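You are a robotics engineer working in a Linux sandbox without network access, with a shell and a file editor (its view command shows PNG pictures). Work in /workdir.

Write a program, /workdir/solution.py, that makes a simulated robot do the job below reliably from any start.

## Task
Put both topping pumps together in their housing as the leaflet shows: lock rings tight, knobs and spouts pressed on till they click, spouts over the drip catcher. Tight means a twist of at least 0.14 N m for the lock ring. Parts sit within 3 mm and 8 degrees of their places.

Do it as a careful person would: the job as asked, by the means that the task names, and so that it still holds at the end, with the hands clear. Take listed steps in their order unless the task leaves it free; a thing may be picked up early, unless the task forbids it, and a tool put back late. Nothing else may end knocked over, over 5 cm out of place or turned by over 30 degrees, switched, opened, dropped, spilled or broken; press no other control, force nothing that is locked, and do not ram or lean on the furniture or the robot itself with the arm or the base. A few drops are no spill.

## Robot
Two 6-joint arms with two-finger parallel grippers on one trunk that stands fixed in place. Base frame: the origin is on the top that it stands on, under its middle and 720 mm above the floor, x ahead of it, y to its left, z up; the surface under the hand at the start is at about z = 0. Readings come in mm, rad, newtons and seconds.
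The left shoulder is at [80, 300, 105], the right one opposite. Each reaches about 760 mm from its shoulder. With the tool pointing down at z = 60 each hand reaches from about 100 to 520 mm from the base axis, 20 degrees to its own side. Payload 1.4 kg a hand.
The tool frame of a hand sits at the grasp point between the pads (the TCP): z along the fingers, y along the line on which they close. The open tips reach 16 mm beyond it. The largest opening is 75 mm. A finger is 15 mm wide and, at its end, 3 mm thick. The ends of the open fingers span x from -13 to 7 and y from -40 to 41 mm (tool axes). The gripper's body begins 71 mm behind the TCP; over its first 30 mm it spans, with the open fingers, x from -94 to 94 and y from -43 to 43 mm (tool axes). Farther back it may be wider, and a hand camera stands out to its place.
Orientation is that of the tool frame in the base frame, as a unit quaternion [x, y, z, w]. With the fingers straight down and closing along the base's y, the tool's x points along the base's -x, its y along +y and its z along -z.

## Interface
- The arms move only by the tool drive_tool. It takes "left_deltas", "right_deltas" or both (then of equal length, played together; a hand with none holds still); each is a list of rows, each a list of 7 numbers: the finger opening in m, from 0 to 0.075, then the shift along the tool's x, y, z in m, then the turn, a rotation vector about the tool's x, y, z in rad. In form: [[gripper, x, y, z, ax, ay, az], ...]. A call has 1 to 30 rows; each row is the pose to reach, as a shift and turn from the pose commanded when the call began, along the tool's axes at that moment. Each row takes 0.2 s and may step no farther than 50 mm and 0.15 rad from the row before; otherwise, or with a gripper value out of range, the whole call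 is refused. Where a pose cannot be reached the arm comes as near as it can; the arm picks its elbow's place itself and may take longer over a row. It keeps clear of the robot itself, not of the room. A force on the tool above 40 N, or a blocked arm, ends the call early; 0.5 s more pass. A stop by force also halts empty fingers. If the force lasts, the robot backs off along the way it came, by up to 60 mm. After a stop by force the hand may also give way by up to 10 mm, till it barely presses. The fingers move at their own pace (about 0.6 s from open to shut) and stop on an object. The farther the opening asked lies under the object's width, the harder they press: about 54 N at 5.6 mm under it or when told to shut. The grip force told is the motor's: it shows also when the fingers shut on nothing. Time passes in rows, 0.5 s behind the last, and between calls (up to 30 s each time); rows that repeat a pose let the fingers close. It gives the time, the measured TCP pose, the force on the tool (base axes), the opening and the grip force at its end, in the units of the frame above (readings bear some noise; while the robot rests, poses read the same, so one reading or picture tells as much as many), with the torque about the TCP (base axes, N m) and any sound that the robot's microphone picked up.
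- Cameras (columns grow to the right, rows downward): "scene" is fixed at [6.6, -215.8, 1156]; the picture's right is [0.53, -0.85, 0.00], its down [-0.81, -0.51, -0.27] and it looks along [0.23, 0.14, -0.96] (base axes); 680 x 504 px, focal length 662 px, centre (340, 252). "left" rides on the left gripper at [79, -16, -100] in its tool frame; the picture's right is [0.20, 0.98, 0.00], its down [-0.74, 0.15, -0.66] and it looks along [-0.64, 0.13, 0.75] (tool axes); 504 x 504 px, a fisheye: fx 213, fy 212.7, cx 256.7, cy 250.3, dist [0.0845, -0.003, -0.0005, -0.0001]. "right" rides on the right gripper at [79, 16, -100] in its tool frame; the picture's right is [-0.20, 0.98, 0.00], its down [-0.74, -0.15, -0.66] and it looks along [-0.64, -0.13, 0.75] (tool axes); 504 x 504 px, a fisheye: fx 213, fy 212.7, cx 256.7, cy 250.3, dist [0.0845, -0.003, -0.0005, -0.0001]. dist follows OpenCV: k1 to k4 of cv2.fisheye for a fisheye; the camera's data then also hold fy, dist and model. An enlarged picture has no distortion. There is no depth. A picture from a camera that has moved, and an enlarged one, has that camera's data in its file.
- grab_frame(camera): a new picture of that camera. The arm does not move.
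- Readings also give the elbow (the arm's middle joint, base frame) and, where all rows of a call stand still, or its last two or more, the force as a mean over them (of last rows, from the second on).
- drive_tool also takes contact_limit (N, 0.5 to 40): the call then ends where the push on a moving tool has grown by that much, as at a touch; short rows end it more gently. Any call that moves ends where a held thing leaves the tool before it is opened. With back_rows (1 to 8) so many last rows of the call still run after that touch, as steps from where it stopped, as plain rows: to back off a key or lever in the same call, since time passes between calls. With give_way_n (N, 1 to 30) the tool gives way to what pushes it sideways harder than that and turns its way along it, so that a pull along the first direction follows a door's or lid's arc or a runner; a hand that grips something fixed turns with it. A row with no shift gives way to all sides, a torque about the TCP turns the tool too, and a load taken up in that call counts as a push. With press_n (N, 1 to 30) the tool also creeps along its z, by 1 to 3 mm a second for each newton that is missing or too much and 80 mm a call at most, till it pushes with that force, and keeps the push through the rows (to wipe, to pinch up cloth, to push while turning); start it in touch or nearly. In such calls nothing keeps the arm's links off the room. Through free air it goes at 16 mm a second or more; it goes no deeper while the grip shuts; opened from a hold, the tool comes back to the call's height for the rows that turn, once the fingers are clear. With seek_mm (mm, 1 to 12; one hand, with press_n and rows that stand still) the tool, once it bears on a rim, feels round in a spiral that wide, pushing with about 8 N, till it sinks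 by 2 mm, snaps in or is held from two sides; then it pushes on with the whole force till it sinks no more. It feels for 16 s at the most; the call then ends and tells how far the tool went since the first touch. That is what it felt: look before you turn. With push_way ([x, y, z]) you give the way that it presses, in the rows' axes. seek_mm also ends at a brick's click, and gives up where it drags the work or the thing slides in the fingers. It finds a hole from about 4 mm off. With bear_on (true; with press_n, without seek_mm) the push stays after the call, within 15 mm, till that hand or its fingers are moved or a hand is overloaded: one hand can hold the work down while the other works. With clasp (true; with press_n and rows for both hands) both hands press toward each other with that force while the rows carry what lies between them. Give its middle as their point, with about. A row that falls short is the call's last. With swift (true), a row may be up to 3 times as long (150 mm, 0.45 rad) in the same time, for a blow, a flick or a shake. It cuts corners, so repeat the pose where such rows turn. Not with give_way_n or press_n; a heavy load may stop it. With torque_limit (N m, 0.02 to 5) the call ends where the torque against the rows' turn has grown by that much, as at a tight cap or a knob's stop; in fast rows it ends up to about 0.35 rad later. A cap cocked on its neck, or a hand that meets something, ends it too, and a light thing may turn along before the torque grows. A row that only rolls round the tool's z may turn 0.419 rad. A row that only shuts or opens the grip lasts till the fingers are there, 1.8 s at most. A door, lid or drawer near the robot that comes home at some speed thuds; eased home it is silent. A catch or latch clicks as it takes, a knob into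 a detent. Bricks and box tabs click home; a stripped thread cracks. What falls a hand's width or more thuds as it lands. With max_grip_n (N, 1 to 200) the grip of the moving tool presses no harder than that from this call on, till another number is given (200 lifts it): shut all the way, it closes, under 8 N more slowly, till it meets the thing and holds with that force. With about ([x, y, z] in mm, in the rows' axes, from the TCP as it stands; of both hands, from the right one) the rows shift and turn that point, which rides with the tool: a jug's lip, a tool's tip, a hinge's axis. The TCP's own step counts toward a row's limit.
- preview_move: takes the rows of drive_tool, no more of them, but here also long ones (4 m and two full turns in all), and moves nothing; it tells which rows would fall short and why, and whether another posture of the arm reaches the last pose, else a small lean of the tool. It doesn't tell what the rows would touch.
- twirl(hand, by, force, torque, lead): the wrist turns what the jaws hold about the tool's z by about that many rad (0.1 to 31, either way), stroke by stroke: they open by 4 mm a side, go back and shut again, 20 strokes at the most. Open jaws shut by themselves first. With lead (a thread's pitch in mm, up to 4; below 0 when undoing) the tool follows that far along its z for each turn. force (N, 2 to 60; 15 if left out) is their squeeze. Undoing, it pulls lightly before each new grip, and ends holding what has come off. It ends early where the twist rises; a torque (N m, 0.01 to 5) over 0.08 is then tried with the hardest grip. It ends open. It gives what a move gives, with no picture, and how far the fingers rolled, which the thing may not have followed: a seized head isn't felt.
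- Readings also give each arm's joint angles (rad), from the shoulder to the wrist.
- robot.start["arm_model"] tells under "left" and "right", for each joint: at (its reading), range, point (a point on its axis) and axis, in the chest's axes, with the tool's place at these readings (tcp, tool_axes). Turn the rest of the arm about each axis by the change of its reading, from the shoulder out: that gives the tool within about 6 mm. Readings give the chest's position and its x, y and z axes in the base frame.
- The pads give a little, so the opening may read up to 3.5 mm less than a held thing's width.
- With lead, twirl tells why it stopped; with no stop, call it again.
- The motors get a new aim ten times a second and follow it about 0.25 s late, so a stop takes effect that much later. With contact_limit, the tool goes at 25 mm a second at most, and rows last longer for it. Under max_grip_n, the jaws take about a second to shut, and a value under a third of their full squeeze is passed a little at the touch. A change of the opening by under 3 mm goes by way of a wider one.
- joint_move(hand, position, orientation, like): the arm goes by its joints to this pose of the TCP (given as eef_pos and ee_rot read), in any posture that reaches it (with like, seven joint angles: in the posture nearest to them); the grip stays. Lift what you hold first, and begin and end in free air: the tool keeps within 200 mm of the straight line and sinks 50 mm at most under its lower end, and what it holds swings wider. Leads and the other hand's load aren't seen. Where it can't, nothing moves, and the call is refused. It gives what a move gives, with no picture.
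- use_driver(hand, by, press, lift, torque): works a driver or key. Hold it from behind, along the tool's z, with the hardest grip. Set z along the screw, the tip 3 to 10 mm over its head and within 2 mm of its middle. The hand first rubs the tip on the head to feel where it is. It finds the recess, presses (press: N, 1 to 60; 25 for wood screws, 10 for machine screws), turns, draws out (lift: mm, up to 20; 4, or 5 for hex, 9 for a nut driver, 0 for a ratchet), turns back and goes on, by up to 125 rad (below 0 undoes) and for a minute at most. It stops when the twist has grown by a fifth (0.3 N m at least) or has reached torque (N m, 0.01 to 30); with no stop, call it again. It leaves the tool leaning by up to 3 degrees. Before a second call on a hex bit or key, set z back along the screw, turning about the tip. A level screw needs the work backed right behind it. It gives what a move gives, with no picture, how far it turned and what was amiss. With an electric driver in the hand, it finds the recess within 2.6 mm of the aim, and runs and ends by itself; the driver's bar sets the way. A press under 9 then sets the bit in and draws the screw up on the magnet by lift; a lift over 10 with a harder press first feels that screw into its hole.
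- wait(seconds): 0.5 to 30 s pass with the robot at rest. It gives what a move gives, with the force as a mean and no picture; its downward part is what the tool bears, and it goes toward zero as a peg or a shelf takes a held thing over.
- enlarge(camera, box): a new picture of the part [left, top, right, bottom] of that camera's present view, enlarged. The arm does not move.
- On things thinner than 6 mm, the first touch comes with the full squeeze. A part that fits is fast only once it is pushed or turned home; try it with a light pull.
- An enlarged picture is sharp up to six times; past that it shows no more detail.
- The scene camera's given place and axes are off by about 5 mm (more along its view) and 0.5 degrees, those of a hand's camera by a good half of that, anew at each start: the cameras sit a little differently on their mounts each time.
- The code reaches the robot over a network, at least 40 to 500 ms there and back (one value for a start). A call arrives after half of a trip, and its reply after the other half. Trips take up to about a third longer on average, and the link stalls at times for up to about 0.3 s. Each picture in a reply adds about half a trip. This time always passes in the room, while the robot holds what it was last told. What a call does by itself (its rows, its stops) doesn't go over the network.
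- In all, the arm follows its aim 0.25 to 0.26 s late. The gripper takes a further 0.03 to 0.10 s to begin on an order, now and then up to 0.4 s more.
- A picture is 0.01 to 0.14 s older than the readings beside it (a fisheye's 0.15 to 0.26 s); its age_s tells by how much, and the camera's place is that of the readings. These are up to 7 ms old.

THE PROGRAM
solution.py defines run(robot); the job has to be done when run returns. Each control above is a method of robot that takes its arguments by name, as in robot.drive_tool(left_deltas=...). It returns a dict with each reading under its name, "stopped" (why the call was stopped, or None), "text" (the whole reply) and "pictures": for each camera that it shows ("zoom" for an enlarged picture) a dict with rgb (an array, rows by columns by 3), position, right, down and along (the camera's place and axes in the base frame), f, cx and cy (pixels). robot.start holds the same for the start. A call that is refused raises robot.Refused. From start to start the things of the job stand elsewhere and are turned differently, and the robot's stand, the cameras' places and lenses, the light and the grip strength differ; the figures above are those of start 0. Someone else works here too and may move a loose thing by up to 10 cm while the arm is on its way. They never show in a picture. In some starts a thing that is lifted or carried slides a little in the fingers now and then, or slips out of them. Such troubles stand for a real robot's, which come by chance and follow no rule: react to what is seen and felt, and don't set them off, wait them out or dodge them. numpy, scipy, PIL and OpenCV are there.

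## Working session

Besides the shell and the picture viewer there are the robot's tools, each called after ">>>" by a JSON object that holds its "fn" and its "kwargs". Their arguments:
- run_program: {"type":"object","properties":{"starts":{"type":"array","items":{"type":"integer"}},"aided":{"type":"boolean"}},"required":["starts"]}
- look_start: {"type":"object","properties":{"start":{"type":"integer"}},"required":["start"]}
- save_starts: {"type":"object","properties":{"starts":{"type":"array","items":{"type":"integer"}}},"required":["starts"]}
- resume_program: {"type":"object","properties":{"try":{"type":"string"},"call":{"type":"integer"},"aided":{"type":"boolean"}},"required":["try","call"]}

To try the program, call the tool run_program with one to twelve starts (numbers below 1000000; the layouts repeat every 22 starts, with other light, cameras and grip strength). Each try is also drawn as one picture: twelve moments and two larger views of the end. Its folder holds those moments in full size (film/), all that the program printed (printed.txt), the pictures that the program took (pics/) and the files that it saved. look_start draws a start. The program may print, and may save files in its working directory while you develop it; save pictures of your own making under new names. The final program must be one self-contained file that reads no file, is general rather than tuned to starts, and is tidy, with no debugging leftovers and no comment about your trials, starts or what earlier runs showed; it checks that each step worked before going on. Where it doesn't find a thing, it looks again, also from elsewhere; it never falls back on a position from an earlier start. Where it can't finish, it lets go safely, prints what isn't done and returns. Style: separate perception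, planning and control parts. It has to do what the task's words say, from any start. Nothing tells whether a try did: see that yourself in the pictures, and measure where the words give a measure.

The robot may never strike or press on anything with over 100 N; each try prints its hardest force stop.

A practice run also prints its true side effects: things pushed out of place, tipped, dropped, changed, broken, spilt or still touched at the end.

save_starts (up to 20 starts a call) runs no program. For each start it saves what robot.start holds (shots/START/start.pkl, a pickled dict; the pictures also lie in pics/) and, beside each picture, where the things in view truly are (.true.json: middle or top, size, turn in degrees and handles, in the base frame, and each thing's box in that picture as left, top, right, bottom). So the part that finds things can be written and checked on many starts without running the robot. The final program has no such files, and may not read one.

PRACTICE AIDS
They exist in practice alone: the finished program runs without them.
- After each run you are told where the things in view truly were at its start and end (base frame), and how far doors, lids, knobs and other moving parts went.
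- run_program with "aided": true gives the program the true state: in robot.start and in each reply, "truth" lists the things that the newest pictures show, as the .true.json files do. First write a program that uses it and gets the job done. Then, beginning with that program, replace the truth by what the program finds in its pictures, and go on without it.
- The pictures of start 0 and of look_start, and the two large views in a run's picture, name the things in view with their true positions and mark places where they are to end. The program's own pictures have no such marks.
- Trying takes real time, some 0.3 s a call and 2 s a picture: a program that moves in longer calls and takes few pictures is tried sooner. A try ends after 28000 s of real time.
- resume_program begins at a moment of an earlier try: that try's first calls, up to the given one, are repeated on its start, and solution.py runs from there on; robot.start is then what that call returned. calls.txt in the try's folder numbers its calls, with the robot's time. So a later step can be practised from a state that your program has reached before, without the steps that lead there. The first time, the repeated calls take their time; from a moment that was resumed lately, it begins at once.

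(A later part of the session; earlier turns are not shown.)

>>> {"fn": "run_program", "kwargs": {"starts": [0,1,3,10], "aided": true}}

```text
start 0: the program ran to its end; ended at 258 s after 579 calls; force stops 0; side effects: none; picture: runs/015_start0/film.png
truly, at the start (base frame, mm): pump housing middle [303.0, -25.0, 41.0], turned -90.0 degrees; drip catcher middle [252.0, -493.0, 10.0], turned 175.0 degrees; pump jar middle [433.0, 378.0, 55.0], turned -41.0 degrees; pump body middle [371.0, 237.0, 65.0], turned 81.0 degrees; valve ball middle [266.0, 233.0, 16.0], turned 166.0 degrees; return spring middle [464.0, 7.0, 35.0], turned 168.0 degrees; plunger middle [280.0, 187.0, 50.0], turned -2.0 degrees; pump jar middle [418.0, -366.0, 58.0], turned 95.0 degrees; pump body middle [387.0, -208.0, 65.0], turned 36.0 degrees; valve ball middle [512.0, -180.0, 8.0], turned 3.0 degrees; return spring middle [92.0, 26.0, 35.0], turned 139.0 degrees; plunger middle [282.0, -207.0, 50.0], turned 14.0 degrees; lock ring middle [70.0, 130.0, 9.0], turned -173.0 degrees; pump knob middle [453.0, 70.0, 13.0], turned -1.0 degrees; spout middle [184.0, 233.0, 9.0], turned 167.0 degrees; lock ring middle [181.0, -359.0, 14.0], turned 76.0 degrees
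truly, at the end (base frame, mm): pump housing middle [303.0, -25.0, 41.0], turned -90.0 degrees; drip catcher middle [252.0, -493.0, 10.0], turned 175.0 degrees; pump jar middle [433.0, 378.0, 55.0], turned -41.0 degrees; pump body middle [371.0, 237.0, 65.0], turned 81.0 degrees; valve ball middle [266.0, 233.0, 16.0], turned 166.0 degrees; return spring middle [464.0, 7.0, 35.0], turned 168.0 degrees; plunger middle [280.0, 187.0, 50.0], turned -2.0 degrees; pump jar middle [418.0, -366.0, 58.0], turned 95.0 degrees; pump body middle [387.0, -208.0, 65.0], turned 36.0 degrees; valve ball middle [512.0, -180.0, 8.0], turned 3.0 degrees; return spring middle [92.0, 26.0, 35.0], turned 139.0 degrees; plunger middle [282.0, -207.0, 50.0], turned 14.0 degrees; lock ring middle [70.0, 130.0, 9.0], turned -173.0 degrees; pump knob middle [453.0, 70.0, 13.0], turned -1.0 degrees; spout middle [184.0, 233.0, 9.0], turned 167.0 degrees; lock ring middle [181.0, -359.0, 14.0], turned 76.0 degrees
fitted 0 missing ['housing', 'left board', 'right board', 'leaflet', 'jar', 'body', 'ball', 'spring', 'plunger', 'ring', 'brown knob', 'red knob', 'spout', 'catcher']

start 1: the program ran to its end; ended at 91 s after 1246 calls; force stops 0; side effects: none; picture: runs/015_start1/film.png
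truly, at the start (base frame, mm): pump housing middle [303.0, -125.0, 41.0], turned -90.0 degrees; drip catcher middle [468.0, -621.0, 10.0], turned -173.0 degrees; pump jar middle [470.0, 224.0, 58.0], turned -178.0 degrees; pump body middle [462.0, 37.0, 65.0], turned -178.0 degrees; return spring middle [88.0, -77.0, 35.0], turned 133.0 degrees; plunger middle [242.0, 108.0, 50.0], turned -53.0 degrees; pump jar middle [441.0, -455.0, 58.0], turned 70.0 degrees; pump body middle [410.0, -321.0, 65.0], turned -90.0 degrees; valve ball middle [132.0, -314.0, 8.0], turned 138.0 degrees; return spring middle [355.0, -540.0, 35.0], turned 62.0 degrees; plunger middle [70.0, -414.0, 42.0], turned -163.0 degrees; lock ring middle [140.0, 92.0, 9.0], turned 141.0 degrees; pump knob middle [317.0, 206.0, 22.0], turned 86.0 degrees; spout middle [302.0, 314.0, 8.0], turned 49.0 degrees; lock ring middle [179.0, -555.0, 9.0], turned -129.0 degrees; pump knob middle [42.0, -168.0, 13.0], turned -136.0 degrees
truly, at the end (base frame, mm): pump housing middle [303.0, -125.0, 41.0], turned -90.0 degrees; drip catcher middle [468.0, -621.0, 10.0], turned -173.0 degrees; pump jar middle [470.0, 224.0, 58.0], turned -178.0 degrees; pump body middle [462.0, 37.0, 65.0], turned -178.0 degrees; return spring middle [88.0, -77.0, 35.0], turned 133.0 degrees; pump jar middle [441.0, -455.0, 58.0], turned 70.0 degrees; pump body middle [410.0, -321.0, 65.0], turned -90.0 degrees; valve ball middle [132.0, -314.0, 8.0], turned 138.0 degrees; return spring middle [355.0, -540.0, 35.0], turned 62.0 degrees; plunger middle [70.0, -414.0, 42.0], turned -163.0 degrees; lock ring middle [140.0, 92.0, 9.0], turned 141.0 degrees; pump knob middle [317.0, 206.0, 22.0], turned 86.0 degrees;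 spout middle [302.0, 314.0, 8.0], turned 49.0 degrees; lock ring middle [179.0, -555.0, 9.0], turned -129.0 degrees; pump knob middle [42.0, -168.0, 13.0], turned -136.0 degrees; spout middle [138.0, -150.0, 8.0], turned 51.0 degrees
fitted 0 missing ['housing', 'left board', 'right board', 'leaflet', 'jar', 'body', 'ball', 'spring', 'plunger', 'ring', 'brown knob', 'red knob', 'spout', 'catcher']

start 3: the program ran to its end; ended at 210 s after 748 calls; force stops 0; side effects: none; picture: runs/015_start3/film.png
truly, at the start (base frame, mm): pump housing middle [253.0, -175.0, 41.0], turned -90.0 degrees; drip catcher middle [185.0, -627.0, 10.0], turned -44.0 degrees; pump jar middle [316.0, 143.0, 58.0], turned 94.0 degrees; pump body middle [363.0, 22.0, 65.0], turned -90.0 degrees; valve ball middle [311.0, 241.0, 8.0], turned 100.0 degrees; return spring middle [115.0, -58.0, 35.0], turned 83.0 degrees; plunger middle [396.0, -157.0, 42.0], turned -41.0 degrees; pump jar middle [363.0, -472.0, 58.0], turned -90.0 degrees; pump body middle [363.0, -372.0, 65.0], turned -90.0 degrees; valve ball middle [375.0, -558.0, 8.0], turned 83.0 degrees; return spring middle [403.0, -619.0, 35.0], turned 121.0 degrees; plunger middle [250.0, -365.0, 50.0], turned -146.0 degrees; lock ring middle [403.0, -62.0, 13.0], turned -19.0 degrees; pump knob middle [213.0, -38.0, 21.0], turned 10.0 degrees; spout middle [161.0, 179.0, 11.0], turned -53.0 degrees; lock ring middle [-13.0, -153.0, 9.0], turned 86.0 degrees
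truly, at the end (base frame, mm): pump housing middle [253.0, -175.0, 41.0], turned -90.0 degrees; drip catcher middle [185.0, -627.0, 10.0], turned -44.0 degrees; pump jar middle [316.0, 143.0, 58.0], turned 94.0 degrees; pump body middle [363.0, 22.0, 65.0], turned -90.0 degrees; valve ball middle [311.0, 241.0, 8.0], turned 100.0 degrees; return spring middle [115.0, -58.0, 35.0], turned 83.0 degrees; plunger middle [396.0, -157.0, 42.0], turned -41.0 degrees; pump jar middle [363.0, -472.0, 58.0], turned -90.0 degrees; pump body middle [363.0, -372.0, 65.0], turned -90.0 degrees; valve ball middle [375.0, -558.0, 8.0], turned 83.0 degrees; return spring middle [403.0, -619.0, 35.0], turned 121.0 degrees; plunger middle [250.0, -365.0, 50.0], turned -146.0 degrees; lock ring middle [403.0, -62.0, 13.0], turned -19.0 degrees; pump knob middle [213.0, -38.0, 21.0], turned 10.0 degrees; spout middle [161.0, 179.0, 11.0], turned -53.0 degrees; lock ring middle [-13.0, -153.0, 9.0], turned 86.0 degrees
fitted 0 missing ['housing', 'left board', 'right board', 'leaflet', 'jar', 'body', 'ball', 'spring', 'plunger', 'ring', 'brown knob', 'red knob', 'spout', 'catcher']

start 10: the program ran to its end; ended at 194 s after 873 calls; force stops 0; side effects: none; picture: runs/015_start10/film.png
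truly, at the start (base frame, mm): pump housing middle [322.0, 75.0, 41.0], turned -90.0 degrees; drip catcher middle [324.0, -409.0, 10.0], turned -29.0 degrees; pump jar middle [450.0, 396.0, 58.0], turned -144.0 degrees; pump body middle [421.0, 264.0, 65.0], turned -91.0 degrees; valve ball middle [307.0, 473.0, 8.0], turned 95.0 degrees; return spring middle [305.0, 267.0, 43.0], turned -110.0 degrees; plunger middle [224.0, 466.0, 42.0], turned -30.0 degrees; pump jar middle [522.0, -277.0, 55.0], turned 49.0 degrees; pump body middle [334.0, -129.0, 65.0], turned -155.0 degrees; valve ball middle [189.0, -80.0, 8.0], turned 101.0 degrees; return spring middle [87.0, -55.0, 35.0], turned -27.0 degrees; plunger middle [479.0, -59.0, 42.0], turned -4.0 degrees; lock ring middle [152.0, 426.0, 9.0], turned 153.0 degrees; pump knob middle [158.0, 284.0, 13.0], turned -153.0 degrees; spout middle [280.0, 379.0, 16.0], turned -33.0 degrees; lock ring middle [145.0, 98.0, 9.0], turned 60.0 degrees
truly, at the end (base frame, mm): pump housing middle [322.0, 75.0, 41.0], turned -90.0 degrees; drip catcher middle [324.0, -409.0, 10.0], turned -29.0 degrees; pump jar middle [450.0, 396.0, 58.0], turned -144.0 degrees; pump body middle [421.0, 264.0, 65.0], turned -91.0 degrees; valve ball middle [307.0, 473.0, 8.0], turned 95.0 degrees; return spring middle [305.0, 267.0, 43.0], turned -110.0 degrees; plunger middle [224.0, 466.0, 42.0], turned -30.0 degrees; pump jar middle [522.0, -277.0, 55.0], turned 49.0 degrees; pump body middle [334.0, -129.0, 65.0], turned -155.0 degrees; return spring middle [87.0, -55.0, 35.0], turned -27.0 degrees; plunger middle [479.0, -59.0, 42.0], turned -4.0 degrees; lock ring middle [152.0, 426.0, 9.0], turned 153.0 degrees; pump knob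 middle [158.0, 284.0, 13.0], turned -153.0 degrees; spout middle [280.0, 379.0, 16.0], turned -33.0 degrees; lock ring middle [145.0, 98.0, 9.0], turned 60.0 degrees; spout middle [436.0, -192.0, 16.0], turned -72.0 degrees
fitted 0 missing ['housing', 'left board', 'right board', 'leaflet', 'jar', 'body', 'ball', 'spring', 'plunger', 'ring', 'brown knob', 'red knob', 'spout', 'catcher']
```

```bash
cd /workdir; ps aux | grep -E "python" | grep -v grep | head; tail -3 train3.log; cat cfg.json; wc -l src/*.py
```

```text
3302s it 10910 heat 2.616 err 1.245 scale 0.183 aux 1.967 gn 183.3 w 208
3602s it 11870 heat 2.589 err 1.242 scale 0.182 aux 1.951 gn 177.1 w 213
3902s it 12882 heat 2.588 err 1.246 scale 0.181 aux 1.949 gn 175.9 w 216
{"until":"survey","extra":"x_guard"}
  295 src/0_models.py
  624 src/1_perception.py
  454 src/2_planning.py
  112 src/3_control.py
  439 src/4_task.py
 1924 total
```

```bash
cd /workdir; cat src/0_models.py; cat x_guard.py
```

```text
"""Puts two topping pumps together in their housing.

The file has five parts:
  MODELS      rigid motions, the arms' kinematics and the shapes of the things
  PERCEPTION  a small network finds marks (corners, tips, mouths) in each picture; one adjustment over
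              all pictures places the things and calibrates the cameras and the arms
  PLANNING    grasps, set-downs for a new grip, and paths that keep clear of everything
  CONTROL     the calls to the robot
  TASK        the leaflet's steps, each one checked before the next
The network's weights stand at the end. Lengths are in mm and angles in rad.
"""
import base64
import heapq
import lzma
from dataclasses import dataclass, field, replace
from functools import cache

import cv2
import numpy as np
from scipy.linalg import block_diag
from scipy.spatial.transform import Rotation

# ======================================================================================================
# MODELS
# ======================================================================================================

inv, norm, PI = np.linalg.inv, np.linalg.norm, np.pi
X, Y, Z = 0, 1, 2
UP = np.array([0.0, 0.0, 1.0])


def unit(v):
    return v / (norm(v, axis=-1, keepdims=True) + 1e-12)


def rigid(rotation=np.eye(3), position=(0, 0, 0)):
    """A 4 x 4 pose, or a stack of them."""
    rotation, position = np.asarray(rotation), np.asarray(position)
    pose = np.zeros(np.broadcast_shapes(rotation.shape[:-2], position.shape[:-1]) + (4, 4))
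    pose[..., :3, :3], pose[..., :3, 3], pose[..., 3, 3] = rotation, position, 1
    return pose


def shift(x=0.0, y=0.0, z=0.0):
    return rigid(position=np.stack(np.broadcast_arrays(x, y, z), -1))


def turn(axis, angle):
    pose = rigid(position=np.zeros(np.shape(angle) + (3,)))
    i, j = (axis + 1) % 3, (axis + 2) % 3
    pose[..., i, i] = pose[..., j, j] = np.cos(angle)
    pose[..., j, i], pose[..., i, j] = np.sin(angle), -np.sin(angle)
    return pose


def to_pose(step):
    """The pose for a shift and a rotation vector, six numbers in all."""
    return rigid(Rotation.from_rotvec(step[..., 3:]).as_matrix(), step[..., :3])


def to_step(pose):
    return np.concatenate([pose[..., :3, 3], Rotation.from_matrix(pose[..., :3, :3]).as_rotvec()], -1)


def nudged(pose, step):
    """The pose after a step in base axes, turning about its own origin."""
    return rigid(to_pose(step)[..., :3, :3] @ pose[:3, :3], pose[:3, 3] + step[..., :3])


def step_between(start, end):
    """The step for which nudged(start, step) is end."""
    return to_step(rigid(end[..., :3, :3] @ start[:3, :3].T, end[..., :3, 3] - start[:3, 3]))


def carry(pose, points):
    """Points (n x 3) taken through a pose, or through each of a stack."""
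    return points @ np.swapaxes(pose[..., :3, :3], -1, -2) + pose[..., None, :3, 3]


def divided(path, parts):
    """A path with each leg cut into so many parts."""
    return np.vstack([np.linspace(a, b, parts, endpoint=False) for a, b in zip(path, path[1:])] + [path[-1]])


def levelling(direction):
    """The shortest turn that brings a direction upright."""
    axis = np.cross(direction, UP) + [1e-9, 0, 0]
    return to_pose(np.r_[0, 0, 0, axis / norm(axis) * np.arctan2(norm(axis), direction[Z])])


def lean(pose):
    """The angle between a pose's z and the vertical."""
    return np.arccos(np.clip(pose[..., Z, Z], -1, 1))


# ---- The arms

HANDS = ("left", "right")
OTHER = {"left": "right", "right": "left"}
MIRROR = {"left": -1, "right": 1}
SHOULDER = {"left": np.array([60, 300, 105.1]), "right": np.array([60, -300, 105.1])}
LINKS = [(Y, (20, 0, 0)), (Y, (0, 0, 264)), (Y, (-60, 0, 245)), (X, (0, 0, 74)), (Z, (0, 0, 0))]
WRIST_TO_TCP = np.array([44, 0, 166.35])
JOINT_RANGE = {"left": np.array([[-3.02, -1.536, 0.035, -1.536, -1.536, -2.059],
                                 [2.58, 2.059, 3.054, 1.536, 1.536, 2.059]]),
               "right": np.array([[-2.58, -1.536, 0.035, -1.536, -1.536, -2.059],
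                                  [3.02, 2.059, 3.054, 1.536, 1.536, 2.059]])}
JOINT_AXES = [Z] + [axis for axis, _ in LINKS]
JOINT_STIFFNESS = np.array([80, 80, 80, 10, 10, 10]) * 1e3   # N mm per rad
FULL_OPENING = 75.0


def mirrored(hand, joints):
    """Joint angles of the right arm, or their mirror image for the left one."""
    side = MIRROR[hand]
    return np.asarray(joints, float) * [side, 1, 1, 1, side, side]


def link_poses(hand, joints, flaws=np.eye(4)):
    """The poses of the six links and of the tool; flaws tell how each sits amiss on the one before."""
    seats = rigid(position=[SHOULDER[hand], *(offset for _, offset in LINKS), WRIST_TO_TCP]) @ flaws
    poses = [np.eye(4)]
    for i, axis in enumerate(JOINT_AXES):
        poses.append(poses[-1] @ seats[..., i, :, :] @ turn(axis, joints[..., i]))
    return poses[1:] + [poses[-1] @ seats[..., 6, :, :]]


def tool_pose(hand, joints):
    return link_poses(hand, joints)[-1]


def joint_give(hand, joints, force):
    """How far the soft joints give under a force at the TCP."""
    *links, tool = link_poses(hand, joints)
    return np.stack([np.cross(link[..., :3, axis], (tool - link)[..., :3, 3]) @ force
                     for link, axis in zip(links, JOINT_AXES)], -1) / JOINT_STIFFNESS


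def solve_joints(hand, tool):
    """Joint angles for tool poses, with the elbow up; NaN beyond reach."""
    wrist = tool[..., :3, 3] - tool[..., :3, :3] @ WRIST_TO_TCP - SHOULDER[hand]
    swing = np.arctan2(wrist[..., Y], wrist[..., X])
    local = turn(Z, -swing) @ tool
    pitch = np.arctan2(local[..., X, Z], local[..., Z, Z]) % (2 * PI)
    out = np.hypot(wrist[..., X], wrist[..., Y]) - 20 - 74 * np.sin(pitch)
    up = wrist[..., Z] - 74 * np.cos(pitch)
    upper, fore = 264, np.hypot(245, 60)
    with np.errstate(invalid="ignore"):
        bend = np.arccos((out ** 2 + up ** 2 - upper ** 2 - fore ** 2) / (2 * upper * fore))
    shoulder = np.arctan2(out, up) - np.arctan2(fore * np.sin(bend), upper + fore * np.cos(bend))
    elbow = bend + np.arctan2(60, 245)
    return np.stack([swing, shoulder, elbow, pitch - shoulder - elbow, np.arcsin(np.clip(-local[..., Y, Z], -1, 1)),
                     np.arctan2(local[..., Y, X], local[..., Y, Y])], -1)


def joint_room(hand, joints):
    """How far the tightest joint is from the end of its range; below zero where it is out of reach."""
    low, high = JOINT_RANGE[hand]
    return np.nan_to_num(np.minimum(joints - low, high - joints).min(-1), nan=-1)


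# ---- The things. Each has its origin at its foot and z up; the front (tray, socket, nozzle) is at -y.

def block(x0, x1, y0, y1, z0, z1, rounding=0.0):
    """A solid: its middle, its half sizes and the radius of its upright edges."""
    return [(x0 + x1) / 2, (y0 + y1) / 2, (z0 + z1) / 2, abs(x1 - x0) / 2, (y1 - y0) / 2, (z1 - z0) / 2, rounding]


def post(radius, z0, z1, x=0.0, y=0.0):
    return block(x - radius, x + radius, y - radius, y + radius, z0, z1, radius)


def tub(x, y, height, wall):
    """The floor and the walls of an open box."""
    return ([block(-x, x, -y, y, 0, wall, 3.5), block(2 - x, x - 2, y - wall, y, 0, height),
             block(2 - x, x - 2, -y, wall - y, 0, height)]
            + [block(side * x, side * (x - wall), 2 - y, y - 2, 0, height) for side in (-1, 1)])


def solid_distance(points, solids):
    """The distance from each point to the nearest of these solids; below zero inside."""
    solids = solids.astype("f4")[..., None]
    x, y, z = (abs(points[:, i].astype("f4") - solids[:, i]) - solids[:, 3 + i] for i in (X, Y, Z))

    def corner(a, b):
        return np.sqrt(np.maximum(a, 0) ** 2 + np.maximum(b, 0) ** 2) + np.minimum(np.maximum(a, b), 0)

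    return corner(corner(x + solids[:, 6], y + solids[:, 6]) - solids[:, 6], z).min(0)


def corners(name, x, ys, z):
    return [(name, (side * x, y, z)) for side in (-1, 1) for y in ys]


MARKS = ["ball", "spring end", "rod tip", "piston", "ring top", "ring foot", "brown cap", "knob foot", "red cap",
         "stub", "collar", "first bend", "second bend", "nozzle", "neck", "socket", "barrel foot", "lid front",
         "lid back", "jar rim", "jar foot", "catcher corner", "outer corner", "inner corner", "tray corner",
         "brown label", "red label", "board corner", "cup", "ball seat", "spring peg", "plunger seat", "spout seat",
         "spout rest", "step 1", "step 4", "step 7", "step 10", "plan view", "fingertip"]


class Shape:
    """A kind of thing: the marks seen on it, its solids, and the directions that are up when it rests.

    symmetry tells how many turns about z look alike (0: all). A flat thing never leaves the table's plane."""

    def __init__(self, count, marks, solids, rests=((0, 0, 1),), symmetry=1, flat=False):
        self.count, self.symmetry, self.flat = count, symmetry, flat
        self.mark_ids = np.array([MARKS.index(name) for name, _ in marks])
        self.marks = np.array([point for _, point in marks], float)
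        self.solids = np.array(solids, float)
        self.rests = unit(np.array(rests, float))
        around = turn(Z, (np.arange(16) + 0.01) * PI / 8)[:, :2, X]
        self.hull = np.vstack([s[:3] + np.c_[np.sign(around) * (s[3:5] - s[6]) + around * s[6], np.full(16, z)]
                               for s in self.solids for z in (-s[5], s[5])])
        self.middle = (self.hull.min(0) + self.hull.max(0)) / 2
        self.radius = norm(self.hull - self.middle, axis=1).max()

    def nearest_rest(self, pose):
        """The resting direction that is most nearly up at this pose, in base axes."""
        rests = self.rests
        if self.symmetry == 0:
            rests = carry(turn(Z, np.arctan2(pose[Z, Y], pose[Z, X])), rests)
        rests = rests @ pose[:3, :3].T
        return rests[rests[:, Z].argmax()]


def board_shape(side):
    holders = [("cup", -48, 91, 22, 30), ("ball seat", -88, -112, 9, 12), ("spring peg", -34, -112, 8, 24),
               ("plunger seat", 26, -112, 18, 13), ("spout seat", 88, -48, 10, 20), ("spout rest", 88, -110, 13, 43)]
    return Shape(1, corners("board corner", 109, (-139, 139), 7.5) + [(n, (side * x, y, z)) for n, x, y, _, z in holders],
                 [block(-110, 110, -140, 140, 0, 8)] + [post(r, 8, z + 1, side * x, y) for _, x, y, r, z in holders],
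                 flat=True)


def knob_shape(cap):
    return Shape(1, [(cap, (0, 0, 26)), ("knob foot", (0, 0, 0))], [post(9, 0, 12), post(18, 12, 25)],
                 rests=[(0, 0, 1), (1, 0, 0), (0, 0, -1)], symmetry=0)


SHAPES = {
    "housing": Shape(1, corners("outer corner", 100, (-33.7, 99), 82) + corners("inner corner", 82.2, (-24, 88.9), 82)
                     + corners("tray corner", 100, (-99,), 10.7)
                     + [("brown label", (-51.9, -34, 57.1)), ("red label", (51.9, -34, 57.1))],
                     [block(-100, 100, -33.7, 99, 0, 82), block(-100, 100, -99, -33.7, 0, 10.7)], flat=True),
    "left board": board_shape(-1),
    "right board": board_shape(1),
    "leaflet": Shape(1, [("step 1", (-201.4, 76, 236.9)), ("step 4", (201.4, 76, 236.9)), ("step 7", (2, 19.8, 159.6)),
                         ("step 10", (-99.3, -37.2, 81.4)), ("plan view", (103.4, -35.5, 83.7))],
                     [block(-212, 212, -97 + z * 0.728, 100, 0, z + 12) for z in range(0, 265, 12)], flat=True),
    "jar": Shape(2, corners("jar rim", 27.3, (-53.3, 53.3), 100) + corners("jar foot", 27.5, (-53.7, 53.7), 0.5),
                 tub(29, 55, 100, 2.2), rests=[(0, 0, 1), (1, 0, 0), (-1, 0, 0)], symmetry=2),
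    "body": Shape(2, [("neck", (0, 0, 114)), ("socket", (0, -54.3, 102)), ("barrel foot", (0, 0, 0))]
                  + corners("lid front", 31, (-73.1,), 90.5) + corners("lid back", 31, (41,), 90.5),
                  [post(16.7, 0, 114), block(-31, 31, -73.1, 41, 88, 90.5), block(-26, 26, -68, 36, 81, 88),
                   post(9.4, 90, 102, y=-54.3), block(-4.5, 4.5, -59, 0, 37, 81)]),
    "ball": Shape(2, [("ball", (0, 0, 8))], [post(5, 0, 16), post(8, 3, 13)], symmetry=0),
    "spring": Shape(2, [("spring end", (0, 0, 1)), ("spring end", (0, 0, 69))], [post(11.8, 0, 70)],
                    rests=[(0, 0, 1), (1, 0, 0)], symmetry=0),
    "plunger": Shape(2, [("rod tip", (0, 0, 84)), ("piston", (0, 0, 11.8))], [post(12.5, 0, 12), post(5, 12, 84)],
                     rests=[(0, 0, 1), (1, 0, -0.105)], symmetry=0),
    "ring": Shape(2, [("ring top", (0, 0, 17.6)), ("ring foot", (0, 0, 0))], [post(23.5, 0, 17.6)],
                  rests=[(0, 0, 1), (1, 0, 0), (0, 0, -1)], symmetry=0),
    "brown knob": knob_shape("brown cap"),
    "red knob": knob_shape("red cap"),
    "spout": Shape(2, [("stub", (0, 0, 0)), ("collar", (0, 0, 17.6)), ("first bend", (0, 0, 48.3)),
                       ("second bend", (0, -62.1, 48.3)), ("nozzle", (0, -62.1, 29.2))],
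                   [post(4.5, 0, 11), post(8.5, 10.6, 24.6), post(6, 24, 48), block(-6, 6, -63, 1, 42.3, 54.3),
                    post(6, 29.2, 48, y=-62.1)], rests=[(1, 0.01, -0.1), (-1, 0.01, -0.1)]),
    "catcher": Shape(1, corners("catcher corner", 88.3, (-24.3, 24.3), 19), tub(90, 26, 19, 2), symmetry=2),
}


@dataclass(eq=False)
class Thing:
    kind: str
    pose: np.ndarray
    since: int = 0               # the first picture that shows it where it is now
    belief: tuple = None         # (pose, spread): what is known of its place without pictures
    fitted: bool = False         # it has been put into the housing
    hand: str = None             # the hand that holds it
    in_hand: np.ndarray = None   # its pose in that hand's tool frame
    width: float = 0.0           # between the fingers that hold it
    failed_grasps: list = field(default_factory=list)
    stopovers: tuple = ()        # the places where it is planned to get a new grip

    @property
    def shape(self):
        return SHAPES[self.kind]

    @property
    def middle(self):
        return self.pose[:3, :3] @ self.shape.middle + self.pose[:3, 3]


from sol import *
import pickle,time,os
def go(job,W,log):
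    rig=job.rig;rng=np.random.default_rng();out=open('guard.pkl','wb');t0=time.time()
    rig.move({hand: [np.r_[rig.joints(hand)[0], 0.1, 1.1, 1.45, 0, rig.joints(hand)[5]], mirrored(hand, ASIDE)] for hand in HANDS}, 200)
    for h in HANDS:
        home=mirrored(h,[0,0.1,1.1,1.45,0,0]);rig.move({h:[home]},200);S=Space(job.world,h);t0=time.time()
        while time.time()-t0<100:
            T=shift(*rng.uniform([-40,-500,12],[220,500,110]))@turn(Z,rng.uniform(0,7))@turn(Y,PI-rng.uniform(0,1))@turn(Z,rng.uniform(0,7))
            q=solve_joints(h,T)
            if joint_room(h,q)<.05: continue
            g=S.gaps(S.balls(q,75.)[:-2]).min()
            if not -15<g<45: continue
            top=q+rng.normal(0,.15,6)+[0,-.25,-.35,0,0,0];top=top.clip(*(JOINT_RANGE[h]+[[.06],[-.06]]))
            J=np.vstack([np.linspace(home,top,9)[1:],np.linspace(top,q,23)[1:]])
            if S.gaps(S.balls(J[:8],75.)[:,:-2]).min()<39: continue
            st=to_step(inv(tool_pose(h,rig.aim[h]))@tool_pose(h,J));w=rng.choice([30,75])
            try: r=W._r.preview_move(**{h+'_deltas':np.c_[np.full(30,w/1e3),st[:,:3]/1e3,st[:,3:]].tolist()})
            except W.Refused as e: log(e);continue
            pickle.dump((h,J,w,r['text']),out);out.flush()
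        rig.move({h:[mirrored(h,ASIDE)]},200)
```

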